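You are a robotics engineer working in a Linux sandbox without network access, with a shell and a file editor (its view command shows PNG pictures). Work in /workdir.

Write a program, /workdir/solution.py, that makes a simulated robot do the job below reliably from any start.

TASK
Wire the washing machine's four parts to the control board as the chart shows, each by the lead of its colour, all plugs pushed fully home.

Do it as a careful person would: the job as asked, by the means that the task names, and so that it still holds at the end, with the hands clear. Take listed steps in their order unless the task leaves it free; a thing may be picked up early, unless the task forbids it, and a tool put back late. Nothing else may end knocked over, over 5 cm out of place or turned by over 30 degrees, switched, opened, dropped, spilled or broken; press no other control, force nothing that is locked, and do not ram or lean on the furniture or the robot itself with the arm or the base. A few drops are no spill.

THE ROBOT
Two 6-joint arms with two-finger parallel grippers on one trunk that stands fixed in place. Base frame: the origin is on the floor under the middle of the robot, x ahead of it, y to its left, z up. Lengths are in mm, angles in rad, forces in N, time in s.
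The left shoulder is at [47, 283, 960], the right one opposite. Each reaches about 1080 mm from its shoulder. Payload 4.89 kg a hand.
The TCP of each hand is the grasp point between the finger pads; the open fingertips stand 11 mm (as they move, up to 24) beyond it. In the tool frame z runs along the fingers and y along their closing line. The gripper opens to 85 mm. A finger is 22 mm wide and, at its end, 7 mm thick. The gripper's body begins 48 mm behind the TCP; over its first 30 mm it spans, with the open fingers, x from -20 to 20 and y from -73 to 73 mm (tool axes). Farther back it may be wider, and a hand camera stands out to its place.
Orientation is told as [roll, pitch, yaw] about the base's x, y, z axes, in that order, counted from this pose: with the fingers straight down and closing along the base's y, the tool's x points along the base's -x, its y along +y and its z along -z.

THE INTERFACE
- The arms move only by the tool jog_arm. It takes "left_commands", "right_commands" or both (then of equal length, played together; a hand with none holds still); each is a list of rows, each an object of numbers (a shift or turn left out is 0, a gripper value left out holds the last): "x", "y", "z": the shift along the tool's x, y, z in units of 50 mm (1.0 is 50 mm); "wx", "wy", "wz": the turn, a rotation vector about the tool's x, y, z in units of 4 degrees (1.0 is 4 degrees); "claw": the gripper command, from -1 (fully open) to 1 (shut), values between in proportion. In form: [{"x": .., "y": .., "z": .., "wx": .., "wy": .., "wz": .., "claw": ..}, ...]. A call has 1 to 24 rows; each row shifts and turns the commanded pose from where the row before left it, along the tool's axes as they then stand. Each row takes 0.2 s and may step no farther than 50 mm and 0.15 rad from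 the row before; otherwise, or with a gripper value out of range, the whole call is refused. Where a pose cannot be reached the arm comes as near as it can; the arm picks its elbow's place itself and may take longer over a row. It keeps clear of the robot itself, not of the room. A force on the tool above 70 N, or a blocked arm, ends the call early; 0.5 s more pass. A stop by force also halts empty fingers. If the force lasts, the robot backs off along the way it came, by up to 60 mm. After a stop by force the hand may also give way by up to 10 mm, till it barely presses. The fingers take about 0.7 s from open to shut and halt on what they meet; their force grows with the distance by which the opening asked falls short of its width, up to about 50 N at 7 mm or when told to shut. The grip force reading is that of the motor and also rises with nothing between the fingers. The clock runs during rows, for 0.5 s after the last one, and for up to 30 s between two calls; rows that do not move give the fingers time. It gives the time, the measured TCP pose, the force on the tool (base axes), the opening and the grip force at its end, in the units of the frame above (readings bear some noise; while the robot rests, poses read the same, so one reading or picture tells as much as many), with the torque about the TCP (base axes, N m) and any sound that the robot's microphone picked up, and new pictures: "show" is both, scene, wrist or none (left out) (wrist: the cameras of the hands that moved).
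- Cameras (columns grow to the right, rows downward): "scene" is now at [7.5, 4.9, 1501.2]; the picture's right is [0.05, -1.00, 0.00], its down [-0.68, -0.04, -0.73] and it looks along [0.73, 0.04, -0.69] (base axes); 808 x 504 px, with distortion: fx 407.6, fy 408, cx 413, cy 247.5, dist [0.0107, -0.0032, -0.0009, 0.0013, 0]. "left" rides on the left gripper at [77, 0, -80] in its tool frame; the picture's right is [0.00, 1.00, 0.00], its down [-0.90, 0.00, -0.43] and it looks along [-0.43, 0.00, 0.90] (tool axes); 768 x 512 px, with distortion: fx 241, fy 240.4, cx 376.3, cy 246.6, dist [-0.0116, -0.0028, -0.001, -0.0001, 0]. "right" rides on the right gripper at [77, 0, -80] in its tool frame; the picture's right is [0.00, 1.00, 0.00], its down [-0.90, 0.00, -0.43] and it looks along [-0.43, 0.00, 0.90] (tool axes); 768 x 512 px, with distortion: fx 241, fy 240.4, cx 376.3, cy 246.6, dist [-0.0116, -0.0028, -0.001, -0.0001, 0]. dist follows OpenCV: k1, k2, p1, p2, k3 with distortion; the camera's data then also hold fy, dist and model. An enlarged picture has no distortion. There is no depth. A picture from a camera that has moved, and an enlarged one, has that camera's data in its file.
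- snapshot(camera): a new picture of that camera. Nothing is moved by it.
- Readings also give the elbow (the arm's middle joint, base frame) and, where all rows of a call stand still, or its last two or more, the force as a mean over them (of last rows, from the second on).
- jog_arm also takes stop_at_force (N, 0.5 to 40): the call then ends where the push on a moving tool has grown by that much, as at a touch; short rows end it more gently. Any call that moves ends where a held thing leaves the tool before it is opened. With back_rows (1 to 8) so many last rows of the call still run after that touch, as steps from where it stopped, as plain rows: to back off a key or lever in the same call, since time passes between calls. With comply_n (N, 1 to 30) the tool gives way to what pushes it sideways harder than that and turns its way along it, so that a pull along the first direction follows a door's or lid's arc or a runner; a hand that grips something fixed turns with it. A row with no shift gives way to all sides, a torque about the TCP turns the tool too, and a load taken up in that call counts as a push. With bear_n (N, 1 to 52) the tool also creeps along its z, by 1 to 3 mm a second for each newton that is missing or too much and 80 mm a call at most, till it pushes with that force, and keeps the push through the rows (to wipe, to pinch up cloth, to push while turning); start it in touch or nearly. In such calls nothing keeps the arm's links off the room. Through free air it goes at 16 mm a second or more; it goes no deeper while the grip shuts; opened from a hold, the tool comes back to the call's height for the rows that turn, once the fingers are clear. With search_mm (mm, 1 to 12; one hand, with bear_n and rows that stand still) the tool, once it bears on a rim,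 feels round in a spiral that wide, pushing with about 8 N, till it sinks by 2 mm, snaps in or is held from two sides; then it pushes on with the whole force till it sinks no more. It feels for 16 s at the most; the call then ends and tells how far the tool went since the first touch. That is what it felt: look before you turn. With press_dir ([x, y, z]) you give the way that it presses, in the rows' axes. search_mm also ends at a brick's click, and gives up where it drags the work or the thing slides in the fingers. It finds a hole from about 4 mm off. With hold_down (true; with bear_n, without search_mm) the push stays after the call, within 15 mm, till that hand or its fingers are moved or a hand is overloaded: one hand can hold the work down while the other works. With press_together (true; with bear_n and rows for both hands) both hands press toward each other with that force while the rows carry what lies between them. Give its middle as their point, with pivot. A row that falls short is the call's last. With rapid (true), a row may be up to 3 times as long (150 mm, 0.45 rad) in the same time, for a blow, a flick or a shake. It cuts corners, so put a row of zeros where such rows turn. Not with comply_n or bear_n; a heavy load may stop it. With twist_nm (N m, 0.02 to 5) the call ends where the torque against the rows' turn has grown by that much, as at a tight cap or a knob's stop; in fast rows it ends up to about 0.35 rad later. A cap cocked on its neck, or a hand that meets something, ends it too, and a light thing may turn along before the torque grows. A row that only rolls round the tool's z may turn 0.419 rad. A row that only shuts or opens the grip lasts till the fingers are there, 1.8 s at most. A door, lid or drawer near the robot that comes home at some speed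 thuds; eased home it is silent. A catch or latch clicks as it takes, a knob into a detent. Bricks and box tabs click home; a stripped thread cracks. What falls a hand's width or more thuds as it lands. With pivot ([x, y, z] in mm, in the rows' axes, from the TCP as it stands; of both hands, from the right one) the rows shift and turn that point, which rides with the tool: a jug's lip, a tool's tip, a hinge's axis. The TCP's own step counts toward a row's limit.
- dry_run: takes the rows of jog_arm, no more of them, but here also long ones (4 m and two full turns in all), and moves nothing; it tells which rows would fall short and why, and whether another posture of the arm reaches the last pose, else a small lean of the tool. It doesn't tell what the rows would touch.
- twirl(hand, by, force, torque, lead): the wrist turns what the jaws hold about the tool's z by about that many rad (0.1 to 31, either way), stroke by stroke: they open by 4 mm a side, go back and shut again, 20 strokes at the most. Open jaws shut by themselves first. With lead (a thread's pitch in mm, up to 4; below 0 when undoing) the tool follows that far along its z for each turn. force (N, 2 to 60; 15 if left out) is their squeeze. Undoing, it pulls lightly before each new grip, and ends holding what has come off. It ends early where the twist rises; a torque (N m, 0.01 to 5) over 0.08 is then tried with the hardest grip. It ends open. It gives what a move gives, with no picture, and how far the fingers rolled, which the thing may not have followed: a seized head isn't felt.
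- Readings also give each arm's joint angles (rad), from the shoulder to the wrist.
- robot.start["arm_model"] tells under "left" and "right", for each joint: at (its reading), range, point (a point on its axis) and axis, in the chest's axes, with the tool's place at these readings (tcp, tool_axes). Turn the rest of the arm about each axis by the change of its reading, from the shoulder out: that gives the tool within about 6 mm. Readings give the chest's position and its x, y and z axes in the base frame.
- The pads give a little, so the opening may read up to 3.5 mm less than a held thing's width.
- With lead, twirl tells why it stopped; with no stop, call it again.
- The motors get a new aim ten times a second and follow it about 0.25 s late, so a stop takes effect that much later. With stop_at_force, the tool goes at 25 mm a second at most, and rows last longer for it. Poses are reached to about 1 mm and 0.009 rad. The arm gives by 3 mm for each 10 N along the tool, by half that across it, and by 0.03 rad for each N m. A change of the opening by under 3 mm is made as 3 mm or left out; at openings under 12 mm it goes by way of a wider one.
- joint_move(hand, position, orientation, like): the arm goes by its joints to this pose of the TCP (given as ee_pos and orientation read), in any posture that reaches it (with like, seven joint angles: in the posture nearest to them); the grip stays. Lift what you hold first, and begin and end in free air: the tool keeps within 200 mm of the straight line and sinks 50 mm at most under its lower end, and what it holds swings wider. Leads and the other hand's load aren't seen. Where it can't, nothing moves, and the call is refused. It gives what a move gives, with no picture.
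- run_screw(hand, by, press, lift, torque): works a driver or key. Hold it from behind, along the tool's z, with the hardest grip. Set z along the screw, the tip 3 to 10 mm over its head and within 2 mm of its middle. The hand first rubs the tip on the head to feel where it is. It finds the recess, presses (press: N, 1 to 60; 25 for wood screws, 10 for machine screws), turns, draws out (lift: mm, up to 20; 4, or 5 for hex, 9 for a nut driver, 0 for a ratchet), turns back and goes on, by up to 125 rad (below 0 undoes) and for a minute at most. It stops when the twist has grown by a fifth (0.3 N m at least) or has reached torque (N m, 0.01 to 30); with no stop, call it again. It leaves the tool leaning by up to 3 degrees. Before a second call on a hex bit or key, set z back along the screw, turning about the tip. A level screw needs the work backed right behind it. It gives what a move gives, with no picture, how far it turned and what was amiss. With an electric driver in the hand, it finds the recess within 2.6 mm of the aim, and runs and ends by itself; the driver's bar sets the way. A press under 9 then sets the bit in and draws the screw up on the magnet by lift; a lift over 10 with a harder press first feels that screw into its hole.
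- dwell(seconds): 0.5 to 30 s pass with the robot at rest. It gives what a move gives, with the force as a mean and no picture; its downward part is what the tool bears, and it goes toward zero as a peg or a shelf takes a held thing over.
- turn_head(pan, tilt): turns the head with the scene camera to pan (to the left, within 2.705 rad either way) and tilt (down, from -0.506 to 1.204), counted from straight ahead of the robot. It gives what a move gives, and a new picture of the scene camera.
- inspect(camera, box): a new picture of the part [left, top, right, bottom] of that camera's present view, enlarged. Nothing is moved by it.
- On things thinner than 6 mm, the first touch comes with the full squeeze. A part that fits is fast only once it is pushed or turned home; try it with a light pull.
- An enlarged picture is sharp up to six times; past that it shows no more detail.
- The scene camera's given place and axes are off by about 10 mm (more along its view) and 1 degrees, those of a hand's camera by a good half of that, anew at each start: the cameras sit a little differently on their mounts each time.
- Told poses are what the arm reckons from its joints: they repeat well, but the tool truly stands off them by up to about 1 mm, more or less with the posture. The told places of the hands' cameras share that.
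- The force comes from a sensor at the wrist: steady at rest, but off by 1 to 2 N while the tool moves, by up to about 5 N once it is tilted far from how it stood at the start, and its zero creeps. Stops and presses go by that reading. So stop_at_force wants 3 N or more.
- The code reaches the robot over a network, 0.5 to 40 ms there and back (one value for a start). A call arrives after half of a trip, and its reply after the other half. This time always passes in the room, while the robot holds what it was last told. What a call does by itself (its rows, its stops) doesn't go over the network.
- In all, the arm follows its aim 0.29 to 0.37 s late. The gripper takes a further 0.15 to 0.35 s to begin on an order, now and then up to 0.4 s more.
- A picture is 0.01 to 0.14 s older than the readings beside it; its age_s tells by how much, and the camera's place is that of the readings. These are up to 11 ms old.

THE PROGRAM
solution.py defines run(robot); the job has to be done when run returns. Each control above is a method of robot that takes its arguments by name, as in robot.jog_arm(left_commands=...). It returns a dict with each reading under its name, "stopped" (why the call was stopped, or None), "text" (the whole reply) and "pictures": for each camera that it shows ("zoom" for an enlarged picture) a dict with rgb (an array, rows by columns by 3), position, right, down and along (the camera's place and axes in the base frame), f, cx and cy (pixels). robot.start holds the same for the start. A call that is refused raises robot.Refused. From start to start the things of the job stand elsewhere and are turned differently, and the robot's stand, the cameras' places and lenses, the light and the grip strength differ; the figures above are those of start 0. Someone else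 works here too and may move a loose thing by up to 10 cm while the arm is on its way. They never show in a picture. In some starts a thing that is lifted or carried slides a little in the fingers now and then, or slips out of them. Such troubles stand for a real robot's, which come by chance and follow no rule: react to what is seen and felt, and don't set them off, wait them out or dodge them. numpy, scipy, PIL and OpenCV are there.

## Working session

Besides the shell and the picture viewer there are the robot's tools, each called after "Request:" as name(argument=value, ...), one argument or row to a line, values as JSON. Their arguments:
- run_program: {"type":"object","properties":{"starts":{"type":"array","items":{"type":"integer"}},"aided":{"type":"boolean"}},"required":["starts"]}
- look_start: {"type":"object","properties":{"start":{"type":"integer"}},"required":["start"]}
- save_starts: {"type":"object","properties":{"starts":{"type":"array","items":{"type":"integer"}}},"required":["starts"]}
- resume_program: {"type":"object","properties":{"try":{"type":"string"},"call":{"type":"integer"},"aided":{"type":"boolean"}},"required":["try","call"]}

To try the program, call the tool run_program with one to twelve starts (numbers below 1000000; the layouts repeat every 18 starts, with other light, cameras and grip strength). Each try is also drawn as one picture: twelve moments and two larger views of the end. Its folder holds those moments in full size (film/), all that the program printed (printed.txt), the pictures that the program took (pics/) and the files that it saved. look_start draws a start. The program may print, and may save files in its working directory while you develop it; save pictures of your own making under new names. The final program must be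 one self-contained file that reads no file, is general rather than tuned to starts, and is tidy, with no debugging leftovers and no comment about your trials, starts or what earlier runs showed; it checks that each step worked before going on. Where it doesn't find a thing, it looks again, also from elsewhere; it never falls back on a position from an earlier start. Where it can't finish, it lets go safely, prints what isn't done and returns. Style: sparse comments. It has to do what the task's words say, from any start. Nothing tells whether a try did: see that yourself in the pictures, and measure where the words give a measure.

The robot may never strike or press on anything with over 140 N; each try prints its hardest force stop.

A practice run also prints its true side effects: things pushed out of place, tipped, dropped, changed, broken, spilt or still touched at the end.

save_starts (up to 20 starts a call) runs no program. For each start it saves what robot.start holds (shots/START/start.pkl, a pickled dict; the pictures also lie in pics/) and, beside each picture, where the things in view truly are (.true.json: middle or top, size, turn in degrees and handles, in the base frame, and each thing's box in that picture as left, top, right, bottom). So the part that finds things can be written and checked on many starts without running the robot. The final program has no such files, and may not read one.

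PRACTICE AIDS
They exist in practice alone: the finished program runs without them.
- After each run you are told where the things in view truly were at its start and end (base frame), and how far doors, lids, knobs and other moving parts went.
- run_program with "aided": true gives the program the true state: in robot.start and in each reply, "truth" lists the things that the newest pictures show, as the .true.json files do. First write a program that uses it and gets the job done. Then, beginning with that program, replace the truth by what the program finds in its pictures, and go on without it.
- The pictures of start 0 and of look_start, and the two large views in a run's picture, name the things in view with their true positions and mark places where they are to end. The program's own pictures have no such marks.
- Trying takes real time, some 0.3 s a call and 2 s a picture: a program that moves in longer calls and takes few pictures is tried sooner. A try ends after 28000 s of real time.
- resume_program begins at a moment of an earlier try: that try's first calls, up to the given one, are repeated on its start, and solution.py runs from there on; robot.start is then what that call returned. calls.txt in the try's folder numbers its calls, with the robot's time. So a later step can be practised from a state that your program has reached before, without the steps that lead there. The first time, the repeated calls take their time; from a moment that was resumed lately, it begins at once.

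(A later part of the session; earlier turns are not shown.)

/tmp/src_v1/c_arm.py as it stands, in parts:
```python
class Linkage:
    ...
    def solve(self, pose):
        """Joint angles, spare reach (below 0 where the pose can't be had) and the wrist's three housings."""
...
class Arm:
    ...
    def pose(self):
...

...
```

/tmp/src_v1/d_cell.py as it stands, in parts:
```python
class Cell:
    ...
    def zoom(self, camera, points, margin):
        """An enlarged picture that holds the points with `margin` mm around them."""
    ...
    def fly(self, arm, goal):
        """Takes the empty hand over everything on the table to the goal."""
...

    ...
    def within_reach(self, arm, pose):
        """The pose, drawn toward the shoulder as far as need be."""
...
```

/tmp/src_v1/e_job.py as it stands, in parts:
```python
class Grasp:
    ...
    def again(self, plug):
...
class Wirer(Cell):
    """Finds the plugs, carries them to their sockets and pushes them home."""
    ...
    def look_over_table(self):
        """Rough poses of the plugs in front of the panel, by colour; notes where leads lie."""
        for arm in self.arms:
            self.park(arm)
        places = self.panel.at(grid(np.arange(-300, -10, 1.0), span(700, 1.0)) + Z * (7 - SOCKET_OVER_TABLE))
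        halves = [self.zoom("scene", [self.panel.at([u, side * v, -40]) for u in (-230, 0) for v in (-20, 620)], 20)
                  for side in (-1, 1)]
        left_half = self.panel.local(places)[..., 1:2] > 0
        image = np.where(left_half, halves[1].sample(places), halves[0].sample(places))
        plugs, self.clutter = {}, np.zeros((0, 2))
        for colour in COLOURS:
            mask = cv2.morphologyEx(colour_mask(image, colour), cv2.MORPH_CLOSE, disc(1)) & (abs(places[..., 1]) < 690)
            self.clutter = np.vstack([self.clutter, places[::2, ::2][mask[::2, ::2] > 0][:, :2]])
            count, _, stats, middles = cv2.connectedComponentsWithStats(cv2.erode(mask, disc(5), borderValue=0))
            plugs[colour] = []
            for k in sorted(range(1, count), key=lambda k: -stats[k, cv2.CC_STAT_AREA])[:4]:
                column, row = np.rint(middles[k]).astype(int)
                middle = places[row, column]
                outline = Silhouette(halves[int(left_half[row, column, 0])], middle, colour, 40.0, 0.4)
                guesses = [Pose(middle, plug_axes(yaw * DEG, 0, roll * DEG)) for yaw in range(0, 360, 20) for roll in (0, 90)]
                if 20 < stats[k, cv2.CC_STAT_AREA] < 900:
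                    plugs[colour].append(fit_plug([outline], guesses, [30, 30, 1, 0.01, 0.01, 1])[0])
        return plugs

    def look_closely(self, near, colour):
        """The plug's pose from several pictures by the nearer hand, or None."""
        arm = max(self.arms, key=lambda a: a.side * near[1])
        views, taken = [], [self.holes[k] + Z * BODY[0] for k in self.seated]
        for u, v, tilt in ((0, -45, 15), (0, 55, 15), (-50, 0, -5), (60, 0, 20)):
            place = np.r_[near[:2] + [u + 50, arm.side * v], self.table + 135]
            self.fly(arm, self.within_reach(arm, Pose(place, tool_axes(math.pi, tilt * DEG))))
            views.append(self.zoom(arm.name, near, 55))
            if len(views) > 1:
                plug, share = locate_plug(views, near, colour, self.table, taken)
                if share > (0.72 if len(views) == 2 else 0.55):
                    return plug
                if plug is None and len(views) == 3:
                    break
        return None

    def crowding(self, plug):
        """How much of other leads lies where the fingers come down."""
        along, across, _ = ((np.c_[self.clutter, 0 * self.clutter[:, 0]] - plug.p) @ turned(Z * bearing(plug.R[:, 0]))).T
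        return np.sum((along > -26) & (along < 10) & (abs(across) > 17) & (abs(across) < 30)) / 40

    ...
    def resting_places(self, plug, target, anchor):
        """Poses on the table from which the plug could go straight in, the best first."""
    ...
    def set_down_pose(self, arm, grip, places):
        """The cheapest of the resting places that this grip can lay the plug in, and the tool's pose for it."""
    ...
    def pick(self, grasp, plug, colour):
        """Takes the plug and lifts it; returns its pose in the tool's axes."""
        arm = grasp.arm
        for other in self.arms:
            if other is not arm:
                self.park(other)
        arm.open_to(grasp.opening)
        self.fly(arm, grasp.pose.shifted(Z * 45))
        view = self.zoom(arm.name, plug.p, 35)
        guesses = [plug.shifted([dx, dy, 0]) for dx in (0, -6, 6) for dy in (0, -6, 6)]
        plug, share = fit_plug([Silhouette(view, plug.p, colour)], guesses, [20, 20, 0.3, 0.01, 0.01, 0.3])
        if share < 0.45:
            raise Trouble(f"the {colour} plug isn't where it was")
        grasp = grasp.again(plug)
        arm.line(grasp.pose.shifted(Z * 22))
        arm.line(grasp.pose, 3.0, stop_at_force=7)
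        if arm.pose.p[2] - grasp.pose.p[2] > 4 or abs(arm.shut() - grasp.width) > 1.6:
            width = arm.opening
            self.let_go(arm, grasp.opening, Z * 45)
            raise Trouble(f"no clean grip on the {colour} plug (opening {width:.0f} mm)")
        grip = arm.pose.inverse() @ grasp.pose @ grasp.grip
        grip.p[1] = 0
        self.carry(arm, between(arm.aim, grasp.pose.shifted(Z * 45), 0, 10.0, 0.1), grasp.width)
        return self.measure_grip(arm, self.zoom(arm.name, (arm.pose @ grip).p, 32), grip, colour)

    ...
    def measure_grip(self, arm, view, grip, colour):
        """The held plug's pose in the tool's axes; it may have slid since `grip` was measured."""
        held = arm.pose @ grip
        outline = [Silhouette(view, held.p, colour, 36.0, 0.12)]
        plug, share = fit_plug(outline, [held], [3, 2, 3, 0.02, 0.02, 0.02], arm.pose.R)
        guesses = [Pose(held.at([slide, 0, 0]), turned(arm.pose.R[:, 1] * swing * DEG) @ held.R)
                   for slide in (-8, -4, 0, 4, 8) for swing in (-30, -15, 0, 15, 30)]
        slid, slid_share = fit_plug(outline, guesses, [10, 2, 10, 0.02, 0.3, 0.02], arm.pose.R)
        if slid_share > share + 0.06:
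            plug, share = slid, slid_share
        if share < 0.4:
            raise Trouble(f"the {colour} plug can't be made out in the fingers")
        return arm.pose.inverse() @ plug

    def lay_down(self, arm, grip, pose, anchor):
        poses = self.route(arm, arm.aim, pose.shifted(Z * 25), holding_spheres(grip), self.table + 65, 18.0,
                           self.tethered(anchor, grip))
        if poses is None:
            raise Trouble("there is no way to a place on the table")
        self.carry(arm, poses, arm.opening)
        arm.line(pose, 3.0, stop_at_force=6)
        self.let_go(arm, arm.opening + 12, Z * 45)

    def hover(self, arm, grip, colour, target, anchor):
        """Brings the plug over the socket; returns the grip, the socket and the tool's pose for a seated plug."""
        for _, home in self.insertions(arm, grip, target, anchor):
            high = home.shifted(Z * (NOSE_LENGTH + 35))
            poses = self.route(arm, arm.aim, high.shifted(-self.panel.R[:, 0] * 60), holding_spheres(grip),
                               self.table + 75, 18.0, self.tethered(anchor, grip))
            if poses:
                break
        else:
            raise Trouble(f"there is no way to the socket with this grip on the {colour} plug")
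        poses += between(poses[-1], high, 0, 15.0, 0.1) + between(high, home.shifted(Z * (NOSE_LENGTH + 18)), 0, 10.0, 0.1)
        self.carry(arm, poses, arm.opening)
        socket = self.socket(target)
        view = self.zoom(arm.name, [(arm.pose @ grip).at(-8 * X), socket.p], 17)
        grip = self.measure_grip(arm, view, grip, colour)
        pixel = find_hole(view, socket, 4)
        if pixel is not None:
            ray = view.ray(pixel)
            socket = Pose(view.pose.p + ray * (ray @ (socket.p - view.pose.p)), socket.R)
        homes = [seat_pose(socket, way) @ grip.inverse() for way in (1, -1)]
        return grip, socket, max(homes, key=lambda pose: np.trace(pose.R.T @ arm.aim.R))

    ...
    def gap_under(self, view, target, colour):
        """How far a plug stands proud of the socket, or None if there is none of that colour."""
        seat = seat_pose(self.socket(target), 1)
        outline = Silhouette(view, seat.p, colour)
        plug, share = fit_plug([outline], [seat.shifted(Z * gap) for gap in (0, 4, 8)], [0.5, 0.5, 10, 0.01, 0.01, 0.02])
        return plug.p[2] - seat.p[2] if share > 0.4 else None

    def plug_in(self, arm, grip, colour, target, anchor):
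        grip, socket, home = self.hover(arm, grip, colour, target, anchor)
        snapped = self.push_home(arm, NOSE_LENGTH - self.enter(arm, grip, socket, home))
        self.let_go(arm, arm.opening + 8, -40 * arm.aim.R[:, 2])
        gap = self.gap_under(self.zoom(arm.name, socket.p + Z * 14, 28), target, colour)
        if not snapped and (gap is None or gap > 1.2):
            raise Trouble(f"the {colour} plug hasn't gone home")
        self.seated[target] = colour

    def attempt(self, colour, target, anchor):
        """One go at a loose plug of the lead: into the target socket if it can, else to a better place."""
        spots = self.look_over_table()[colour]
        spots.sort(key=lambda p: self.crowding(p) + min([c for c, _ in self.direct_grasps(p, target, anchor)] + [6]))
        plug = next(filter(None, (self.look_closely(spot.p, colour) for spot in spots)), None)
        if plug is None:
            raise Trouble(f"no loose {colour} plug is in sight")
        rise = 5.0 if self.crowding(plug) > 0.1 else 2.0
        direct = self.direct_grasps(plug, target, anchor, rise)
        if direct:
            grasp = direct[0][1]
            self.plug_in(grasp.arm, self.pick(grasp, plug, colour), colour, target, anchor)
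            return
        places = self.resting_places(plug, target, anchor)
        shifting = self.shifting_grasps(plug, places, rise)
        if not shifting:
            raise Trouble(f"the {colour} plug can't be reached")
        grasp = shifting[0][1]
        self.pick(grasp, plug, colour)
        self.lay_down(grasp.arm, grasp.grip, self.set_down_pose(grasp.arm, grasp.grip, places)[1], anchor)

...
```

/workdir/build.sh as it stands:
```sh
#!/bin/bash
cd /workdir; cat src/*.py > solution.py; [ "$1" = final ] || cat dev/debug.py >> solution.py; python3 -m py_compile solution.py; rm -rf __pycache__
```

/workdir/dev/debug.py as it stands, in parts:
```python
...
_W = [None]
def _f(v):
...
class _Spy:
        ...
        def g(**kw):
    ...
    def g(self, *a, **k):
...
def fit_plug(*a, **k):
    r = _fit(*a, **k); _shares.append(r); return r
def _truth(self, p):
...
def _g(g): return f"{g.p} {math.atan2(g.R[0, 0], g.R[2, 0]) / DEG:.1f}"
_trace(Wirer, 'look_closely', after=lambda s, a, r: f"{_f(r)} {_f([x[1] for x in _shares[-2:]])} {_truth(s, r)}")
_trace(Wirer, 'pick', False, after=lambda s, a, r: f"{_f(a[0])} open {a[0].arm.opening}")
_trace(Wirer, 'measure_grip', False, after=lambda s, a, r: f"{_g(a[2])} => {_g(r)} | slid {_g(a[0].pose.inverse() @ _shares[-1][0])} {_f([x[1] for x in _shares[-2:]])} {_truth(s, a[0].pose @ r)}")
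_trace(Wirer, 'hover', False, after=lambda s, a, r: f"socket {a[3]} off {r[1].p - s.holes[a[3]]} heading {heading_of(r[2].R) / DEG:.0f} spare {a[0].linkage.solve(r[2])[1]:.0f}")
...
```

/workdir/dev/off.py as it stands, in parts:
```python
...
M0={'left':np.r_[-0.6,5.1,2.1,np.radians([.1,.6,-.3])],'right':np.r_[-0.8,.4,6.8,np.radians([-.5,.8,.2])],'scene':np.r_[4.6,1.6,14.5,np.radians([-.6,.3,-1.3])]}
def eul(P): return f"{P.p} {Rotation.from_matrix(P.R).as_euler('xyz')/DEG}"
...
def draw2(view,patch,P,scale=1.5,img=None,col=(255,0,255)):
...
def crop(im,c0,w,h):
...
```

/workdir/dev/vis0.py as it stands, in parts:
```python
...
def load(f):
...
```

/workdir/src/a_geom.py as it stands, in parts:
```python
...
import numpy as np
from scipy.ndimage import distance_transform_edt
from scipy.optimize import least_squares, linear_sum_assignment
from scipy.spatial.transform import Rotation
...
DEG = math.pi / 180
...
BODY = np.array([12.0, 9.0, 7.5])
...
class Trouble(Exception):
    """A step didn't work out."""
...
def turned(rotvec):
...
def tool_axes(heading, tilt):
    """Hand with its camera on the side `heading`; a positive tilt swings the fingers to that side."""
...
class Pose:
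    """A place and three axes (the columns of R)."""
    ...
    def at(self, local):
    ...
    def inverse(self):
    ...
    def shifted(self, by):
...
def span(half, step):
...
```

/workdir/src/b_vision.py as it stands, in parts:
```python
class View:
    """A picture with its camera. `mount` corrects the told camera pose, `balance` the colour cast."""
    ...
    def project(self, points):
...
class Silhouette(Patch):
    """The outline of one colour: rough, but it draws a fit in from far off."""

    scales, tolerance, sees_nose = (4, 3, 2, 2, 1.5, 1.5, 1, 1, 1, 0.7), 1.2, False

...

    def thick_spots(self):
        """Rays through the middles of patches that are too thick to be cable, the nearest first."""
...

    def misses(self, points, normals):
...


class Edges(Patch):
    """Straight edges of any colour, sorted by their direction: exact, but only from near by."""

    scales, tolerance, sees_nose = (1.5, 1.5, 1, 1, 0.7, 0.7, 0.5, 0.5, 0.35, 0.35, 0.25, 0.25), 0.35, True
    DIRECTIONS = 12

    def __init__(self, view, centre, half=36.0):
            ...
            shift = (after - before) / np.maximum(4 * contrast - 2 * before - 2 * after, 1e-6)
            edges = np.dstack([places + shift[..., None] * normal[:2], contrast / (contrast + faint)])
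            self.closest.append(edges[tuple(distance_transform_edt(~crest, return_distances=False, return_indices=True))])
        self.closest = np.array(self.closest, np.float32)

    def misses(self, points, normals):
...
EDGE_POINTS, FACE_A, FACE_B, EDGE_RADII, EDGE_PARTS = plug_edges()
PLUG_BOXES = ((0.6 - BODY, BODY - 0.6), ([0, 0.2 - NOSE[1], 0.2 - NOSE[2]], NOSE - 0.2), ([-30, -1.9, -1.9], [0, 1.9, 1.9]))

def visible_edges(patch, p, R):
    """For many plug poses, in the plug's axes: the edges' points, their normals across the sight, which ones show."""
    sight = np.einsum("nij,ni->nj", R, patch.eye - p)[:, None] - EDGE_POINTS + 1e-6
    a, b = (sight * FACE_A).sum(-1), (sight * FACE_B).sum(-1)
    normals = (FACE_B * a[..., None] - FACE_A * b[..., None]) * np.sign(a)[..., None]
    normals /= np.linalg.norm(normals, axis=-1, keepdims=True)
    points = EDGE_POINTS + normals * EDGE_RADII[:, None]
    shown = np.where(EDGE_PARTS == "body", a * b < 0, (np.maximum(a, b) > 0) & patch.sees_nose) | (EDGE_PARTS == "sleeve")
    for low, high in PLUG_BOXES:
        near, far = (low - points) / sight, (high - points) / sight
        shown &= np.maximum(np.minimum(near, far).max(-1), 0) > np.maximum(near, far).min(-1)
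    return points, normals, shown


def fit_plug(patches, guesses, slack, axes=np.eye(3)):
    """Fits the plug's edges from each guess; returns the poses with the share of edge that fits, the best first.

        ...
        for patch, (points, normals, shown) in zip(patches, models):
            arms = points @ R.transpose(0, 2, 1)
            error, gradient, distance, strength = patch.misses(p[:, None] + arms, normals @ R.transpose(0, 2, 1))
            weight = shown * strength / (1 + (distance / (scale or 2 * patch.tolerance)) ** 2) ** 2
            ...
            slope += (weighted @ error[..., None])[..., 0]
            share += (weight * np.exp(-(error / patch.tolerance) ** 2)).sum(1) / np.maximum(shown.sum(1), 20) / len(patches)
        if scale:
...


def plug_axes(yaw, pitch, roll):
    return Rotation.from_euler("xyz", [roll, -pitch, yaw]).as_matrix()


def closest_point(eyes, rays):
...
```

View /workdir/v/a.png

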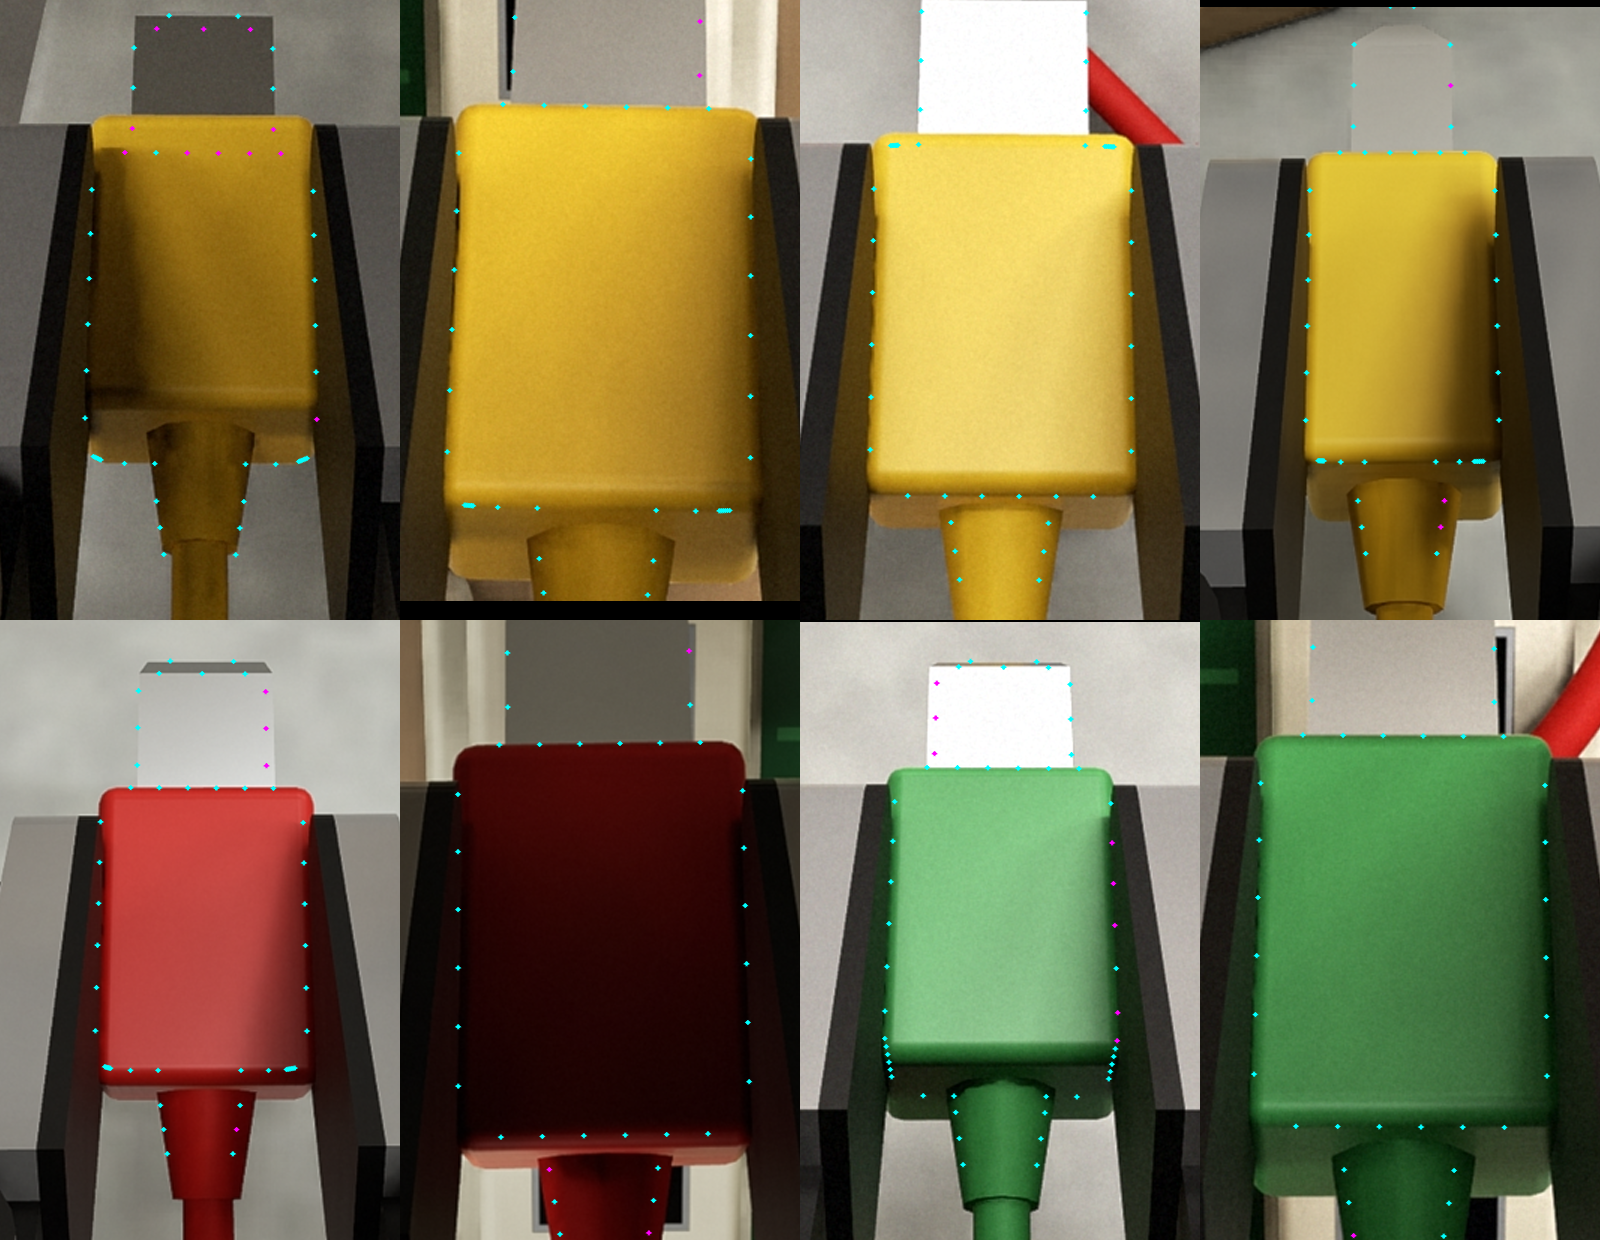

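```bash
cd /workdir && python3 - <<'EOF'
s=open('src/b_vision.py').read()
old=s[s.index('            edges = np.dstack([places + shift'):s.index('        self.closest = np.array(self.closest')]
new='''            edges = np.dstack([places + shift[..., None] * normal[:2], contrast / (contrast + 0.08)])[crest]
            labels = cv2.distanceTransformWithLabels(np.uint8(~crest), cv2.DIST_L2, 5, labelType=cv2.DIST_LABEL_PIXEL)[1]
            self.closest.append(edges[labels - 1])
'''
s=s.replace(old,new)
old=s[s.index('def visible_edges'):s.index('def fit_plug')]
new='''def visible_edges(patch, p, R):
    """For many plug poses, in the plug's axes: the edges' points, their normals across the sight, their weights."""
    sight = np.einsum("nij,ni->nj", R, patch.eye - p)[:, None] - EDGE_POINTS + 1e-6
    sight /= np.linalg.norm(sight, axis=-1, keepdims=True)
    a, b = (sight * FACE_A).sum(-1), (sight * FACE_B).sum(-1)
    normals = (FACE_B * a[..., None] - FACE_A * b[..., None]) * np.sign(a)[..., None]
    normals /= np.linalg.norm(normals, axis=-1, keepdims=True)
    points = EDGE_POINTS + normals * EDGE_RADII[:, None]
    shown = np.where(EDGE_PARTS == "body", a * b < 0, (np.maximum(a, b) > 0) & patch.sees_nose) | (EDGE_PARTS == "sleeve")
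    for low, high in PLUG_BOXES:
        near, far = (low - points) / sight, (high - points) / sight
        shown &= np.maximum(np.minimum(near, far).max(-1), 0) > np.maximum(near, far).min(-1)
    return points, normals, shown * np.minimum(np.hypot(a, b), 1)


'''
s=s.replace(old,new)
s=s.replace("def fit_plug(patches, guesses, slack, axes=np.eye(3)):","def fit_plug(patches, guesses, slack, axes=np.eye(3), trust=1.0):")
s=s.replace("            arms = points @ R.transpose(0, 2, 1)\n","            arms, shown = points @ R.transpose(0, 2, 1), shown * trust\n")
s=s.replace("np.maximum(shown.sum(1), 20)","np.maximum(shown.sum(1), 15)")
s+='''

def jittered(fits, by):
    return [pose.shifted(pose.R @ step) for pose, _ in fits for step in np.vstack([np.zeros(3), by * np.eye(3), -by * np.eye(3)])]


def fit_loose_plug(views, middle, colour, table):
    """A plug's pose near `middle` and the share of its edges that fit; it most likely lies flat."""
    outlines, edges = [Silhouette(view, middle, colour) for view in views], [Edges(view, middle) for view in views]
    yaws, flat, free = np.arange(0, 360, 20) * DEG, [30, 30, 0.5, 0.01, 0.01, 1], [30, 30, 30, 1, 1, 1]
    guesses = [Pose([*middle[:2], table + height], plug_axes(yaw, 0, roll))
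               for yaw in yaws for roll, height in ((0, BODY[2]), (90 * DEG, BODY[1]))]
    rough = [pose.shifted(way) for pose, _ in fit_plug(outlines, guesses, flat)[:8] for way in (0, X, -X, Y, -Y)]
    lying = fit_plug(edges, rough, flat)[0]
    guesses = [Pose(middle, plug_axes(yaw, pitch * DEG, roll * DEG))
               for yaw in yaws for pitch in (-70, -35, 0, 35, 70) for roll in (0, 45, 90, 135)]
    propped = fit_plug(edges, jittered(fit_plug(outlines, guesses, free)[:30] + [lying], 1.0), free)[0]
    return propped if propped[1] > lying[1] + 0.05 else lying


def locate_plug(views, near, colour, table, taken):
    """The pose and fit of a loose plug seen in several views; `taken` are the places of seated plugs."""
    rough = [Silhouette(view, near, colour, 70.0, 0.4) for view in views]
    best, tried = (None, 0.0), list(taken)
    for pair in itertools.combinations(rough, 2):
        for rays in itertools.product(*(s.thick_spots()[:3] for s in pair)):
            middle, miss = closest_point([s.eye for s in pair], rays)
            if miss < 5 and middle[2] > table - 10 and np.linalg.norm(middle - near) < 120 and best[1] < 0.5 and all(
                    np.linalg.norm(middle - place) > 15 for place in tried):
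                tried.append(middle)
                best = max(best, fit_loose_plug(views, middle, colour, table), key=lambda fit: fit[1])
    return best
'''
open('src/b_vision.py','w').write(s)
s=open('src/a_geom.py').read()
s=s.replace("from scipy.ndimage import distance_transform_edt\n","")
open('src/a_geom.py','w').write(s)
EOF
cat > dev/t5.py <<'EOF'
exec(open('/workdir/dev/off.py').read())
R='runs/008_start0/pics/'
ims=[]
for fs,c,cam,near in ((('049','051'),'blue','left',[757,521,747]),(('093','095','097'),'yellow','left',[640,53,747]),(('125','127'),'yellow','left',[768,-77,747]),(('154','156'),'yellow','left',[734,16,747]),(('189','191','193'),'yellow','left',[781,107,747]),(('212','214'),'red','right',[772,-411,747]),(('301','303'),'green','left',[762,277,747])):
    vs=[View(load(R+f+'_zoom.png'),M0[cam]) for f in fs]
    t=time.time(); P,sh=locate_plug(vs,np.array(near,float),c,740,[]); print(fs,P and eul(P),sh,time.time()-t)
    for v in vs[:2]: ims.append(crop(draw2(v,Edges(v,P.p),P,scale=1.5),v.project(P.p)*1.5,400,300))
ims+=[0*ims[0]]*2
cv2.imwrite('v/a.png',np.vstack([np.hstack(ims[i:i+4]) for i in range(0,16,4)]))
EOF
python3 dev/t5.py
```

```text
('049', '051') [758.03 521.01 748.3 ] [-0.07 -0.22 91.12] 0.5349999987527868 1.4910144805908203
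('093', '095', '097') [638.88  54.25 747.49] [-0.96  0.06 96.27] 0.5513074988283844 2.3151662349700928
('125', '127') [766.68 -78.68 756.05] [  -0.37    7.46 -125.72] 0.6682832150338028 1.5162289142608643
('154', '156') [731.76  16.28 749.55] [ 90.08   0.4  -18.49] 0.7266841919972533 1.4840471744537354
('189', '191', '193') [775.74 105.71 751.91] [ 91.19 -16.86 -10.94] 0.6827087825939637 2.369673728942871
('212', '214') [ 770.75 -411.21  747.45] [ -1.27  -0.02 -84.6 ] 0.6050941748448541 1.5227670669555664
('301', '303') [761.75 277.14 748.  ] [-0.11  0.3  88.49] 0.712122105186134 1.524815559387207
```

View /workdir/v/a.png

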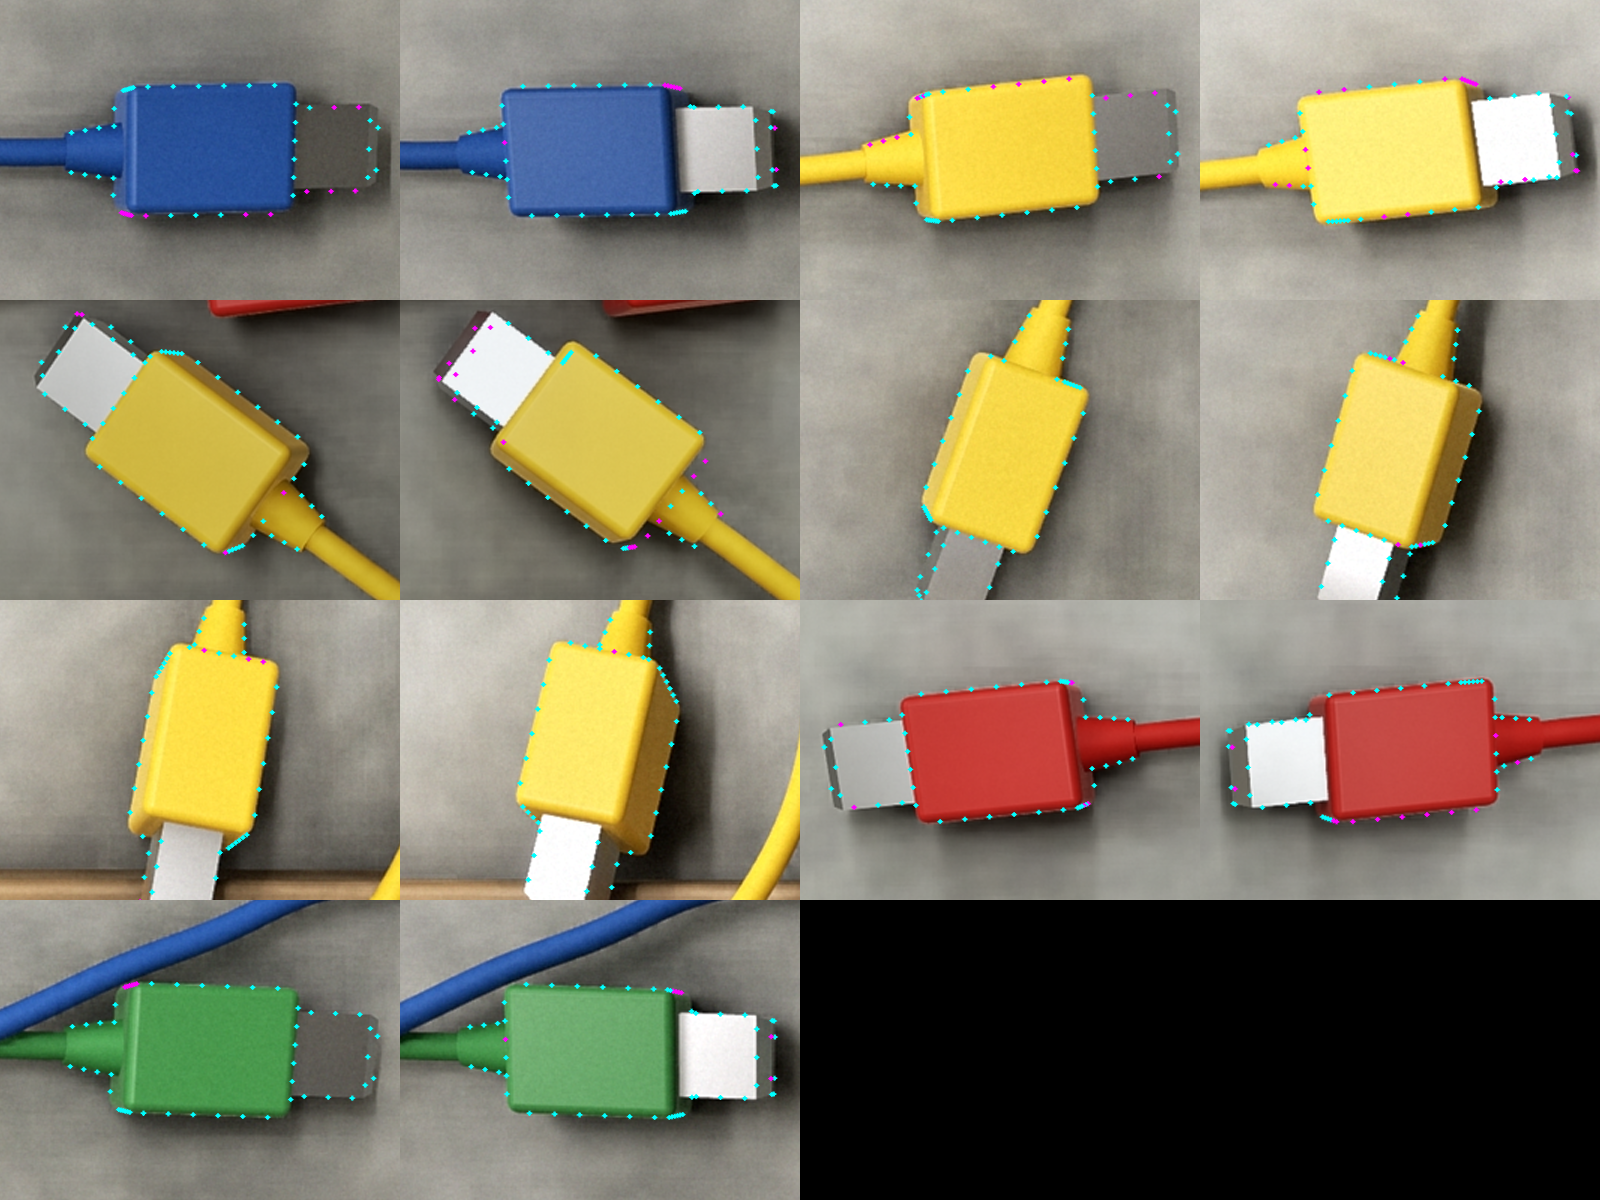

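```bash
cd /workdir && python3 - <<'EOF'
s=open('src/b_vision.py').read()
old=s[s.index('def fit_plug'):s.index('def plug_axes')]
new='''def fit_plug(patches, guesses, slack, axes=np.eye(3), trust=1.0):
    """Fits the plug's edges from each guess; returns the poses with the share of edge that fits, the best first.

    `slack` is how far a pose may stray from its guess, along and about `axes`. Each of several
    pictures may also be a little out of place.
    """
    p, R = np.array([g.p for g in guesses]), np.array([g.R for g in guesses])
    play = np.full(3 * len(patches), 0.4 if len(patches) > 1 else 0.01)
    basis = np.kron(np.eye(2 + len(patches)), axes)
    stiffness = basis @ np.diag((0.3 / np.r_[slack, play]) ** 2) @ basis.T
    damping = np.diag(np.r_[1, 1, 1, 100, 100, 100, 10 + 0 * play]) * 0.02
    strayed = np.zeros((len(p), len(basis)))
    for count, scale in enumerate(patches[0].scales):
        if count % 2 == 0:
            models = [visible_edges(patch, p, R) for patch in patches]
        normal = stiffness + damping * scale ** 2 + 0 * strayed[..., None]
        slope, share = strayed @ stiffness, 0
        for k, (patch, (points, normals, shown)) in enumerate(zip(patches, models)):
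            columns = np.r_[0:6, 6 + 3 * k:9 + 3 * k]
            arms, shown = points @ R.transpose(0, 2, 1), shown * trust
            error, gradient, distance, strength = patch.misses((p + strayed[:, columns[6:]])[:, None] + arms,
                                                               normals @ R.transpose(0, 2, 1))
            jacobian = np.concatenate([gradient, np.cross(arms, gradient), gradient], -1)
            weighted = (jacobian * (shown * strength / (1 + (distance / scale) ** 2) ** 2)[..., None]).transpose(0, 2, 1)
            normal[:, columns[:, None], columns] += weighted @ jacobian
            slope[:, columns] += (weighted @ error[..., None])[..., 0]
            share += (shown * strength * np.exp(-(distance / patch.tolerance) ** 2)).sum(1) / np.maximum(shown.sum(1), 15)
        change = -np.linalg.solve(normal, slope[..., None])[..., 0]
        strayed += change
        p, R = p + change[:, :3], turned(change[:, 3:6]) @ R
    share = share / len(patches) - 0.015 * (strayed[:, 6:] ** 2).sum(1)
    return [(Pose(p[k], R[k]), share[k]) for k in np.argsort(-share)]


'''
s=s.replace(old,new)
s=s.replace("(4, 3, 2, 2, 1.5, 1.5, 1, 1, 1, 0.7), 1.2, False","(4, 3, 2, 2, 1.5, 1.5, 1, 1, 1, 1, 1), 1.2, False")
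s=s.replace("0.35, 0.35, 0.25, 0.25), 0.35, True","0.35, 0.35, 0.25, 0.25, 0.25), 0.35, True")
open('src/b_vision.py','w').write(s)

s=open('src/e_job.py').read()
s=s.replace("[30, 30, 1, 0.01, 0.01, 1])[0])","[30, 30, 1, 0.01, 0.01, 1])[0][0])")
old=s[s.index("        for u, v, tilt in ((0, -45"):s.index("    def crowding")]
new='''        for u, v, tilt in ((-50, 110, 0), (-50, -110, 0), (95, 0, 20), (-90, 0, -10)):
            place = np.r_[near[:2] + [u + 50, arm.side * v], self.table + 145]
            self.fly(arm, self.within_reach(arm, Pose(place, tool_axes(math.pi, tilt * DEG))))
            views.append(self.zoom(arm.name, near, 55))
            if len(views) > 2:
                plug, share = locate_plug(views, near, colour, self.table, taken)
                if plug is None or share > (0.5 if len(views) == 3 else 0.35):
                    return plug
        return None

'''
s=s.replace(old,new)
old=s[s.index("        guesses = [plug.shifted([dx, dy, 0])"):s.index("        grasp = grasp.again(plug)")]
new='''        guesses = [plug.shifted([dx, dy, 0]) for dx in span(4, 1) for dy in span(4, 1)]
        plug, share = fit_plug([Edges(view, plug.p)], guesses, [5, 5, 0.1, 0.005, 0.005, 0.1])[0]
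        if share < 0.4:
            raise Trouble(f"the {colour} plug isn't where it was")
'''
s=s.replace(old,new)
old=s[s.index("        outline = [Silhouette(view, held.p"):s.index("    def lay_down")]
new='''        guesses = [held.shifted(held.R[:, 0] * slide) for slide in span(10, 1)]
        pinched = (EDGE_PARTS == "body") & (abs(np.cross(FACE_A, FACE_B) @ grip.R[1]) < 0.5)
        plug, share = fit_plug([Edges(view, held.p)], guesses, [10, 1, 0.05, 0.005, 0.005, 0.005],
                               np.column_stack([held.R[:, 0], arm.pose.R[:, 1], np.cross(held.R[:, 0], arm.pose.R[:, 1])]),
                               1.0 - pinched)[0]
        if share < 0.2:
            raise Trouble(f"the {colour} plug can't be made out in the fingers")
        return arm.pose.inverse() @ plug

'''
s=s.replace(old,new)
old=s[s.index("        view = self.zoom(arm.name, [(arm.pose @ grip).at(-8 * X)"):s.index("        homes = [seat_pose")]
new='''        grip = self.measure_grip(arm, self.zoom(arm.name, (arm.pose @ grip).p, 27), grip, colour)
'''
s=s.replace(old,new)
old=s[s.index("        outline = Silhouette(view, seat.p, colour)"):s.index("    def plug_in")]
new='''        plug, share = fit_plug([Edges(view, seat.p)], [seat.shifted(Z * gap) for gap in range(12)],
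                               [0.5, 0.5, 10, 0.01, 0.01, 0.02], trust=1.0 * (EDGE_PARTS != "nose"))[0]
        return plug.p[2] - seat.p[2] if share > 0.3 else None

'''
s=s.replace(old,new)
old=s[s.index("            self.plug_in(grasp.arm, self.pick"):s.index("        places = self.resting_places(plug, target, anchor)\n        shifting")]
new='''            grip = self.pick(grasp, plug, colour)
            try:
                self.plug_in(grasp.arm, grip, colour, target, anchor)
            except Trouble:
                if abs(grasp.arm.opening - grasp.width) < 2:
                    pose = self.set_down_pose(grasp.arm, grip, self.resting_places(plug, target, anchor))[1]
                    if pose is not None:
                        self.lay_down(grasp.arm, grip, pose, anchor)
                raise
            return
'''
s=s.replace(old,new)
open('src/e_job.py','w').write(s)

s=open('dev/debug.py').read()
s=s.replace("_shares.append(r); return r","_shares.append(r[0]); return r")
s=s.replace("{_f([x[1] for x in _shares[-2:]])} {_truth(s, r)}","{_f([x[1] for x in _shares[-3::2]])} {_truth(s, r)}")
s=s.replace(" | slid {_g(a[0].pose.inverse() @ _shares[-1][0])} {_f([x[1] for x in _shares[-2:]])}"," {_f(_shares[-1][1])}")
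s=s.replace("{_f(a[0])} open {a[0].arm.opening}","{_f(a[0])} open {a[0].arm.opening} F {a[0].arm.reply[a[0].arm.name + '_finger_force']} pre {_f(_shares[-2])}")
s+='''
import pickle as _pk
_n = [0]
def _vd(v):
    d = dict(v.__dict__); d['told'] = (v.told.p, v.told.R); d['pose'] = (v.pose.p, v.pose.R)
    d['rgb'] = cv2.imencode('.png', v.rgb)[1].tobytes(); return d
def _save(kind, **d):
    _n[0] += 1; d['truth'] = _W[0].robot.truth; d['call'] = _W[0].robot.n
    _pk.dump(d, open(f'rec_{_W[0].robot.n:03d}_{kind}.pkl', 'wb'))
_lp = locate_plug
def locate_plug(views, near, colour, table, taken):
    r = _lp(views, near, colour, table, taken)
    _save('loose', views=[_vd(v) for v in views], near=near, colour=colour, table=table, taken=taken, out=r[0] and (r[0].p, r[0].R)); return r
_mg = Wirer.measure_grip
def _mg2(self, arm, view, grip, colour, *a, **k):
    _save('held', view=_vd(view), tool=(arm.pose.p, arm.pose.R), grip=(grip.p, grip.R), colour=colour, arm=arm.name)
    return _mg(self, arm, view, grip, colour, *a, **k)
Wirer.measure_grip = _mg2
_gu = Wirer.gap_under
def _gu2(self, view, target, colour, *a, **k):
    _save('gap', view=_vd(view), socket=(self.holes[target], self.panel.R), colour=colour)
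    return _gu(self, view, target, colour, *a, **k)
Wirer.gap_under = _gu2
'''
open('dev/debug.py','w').write(s)
EOF
python3 dev/t5.py; ./build.sh
```

```text
('049', '051') [757.97 520.97 747.76] [ 0.   -0.1  91.45] 0.7753223777706265 1.6289949417114258
('093', '095', '097') [638.85  54.2  747.71] [-0.32  0.24 96.46] 0.7681048045660349 2.393523693084717
('125', '127') [766.35 -79.15 754.38] [  -0.23    8.17 -125.69] 0.7768260004951185 1.6517651081085205
('154', '156') [731.74  16.27 749.23] [ 90.16   0.47 -18.49] 0.8001850789352891 1.43076491355896
('189', '191', '193') [775.56 105.77 752.98] [ 91.36 -17.18 -10.93] 0.7647819651698705 2.274998903274536
('212', '214') [ 770.77 -411.2   747.45] [  0.04  -0.12 -84.17] 0.7970503111343196 1.5439348220825195
('301', '303') [761.76 277.13 747.74] [-0.19  0.35 88.47] 0.7220980309332455 1.4172265529632568
```

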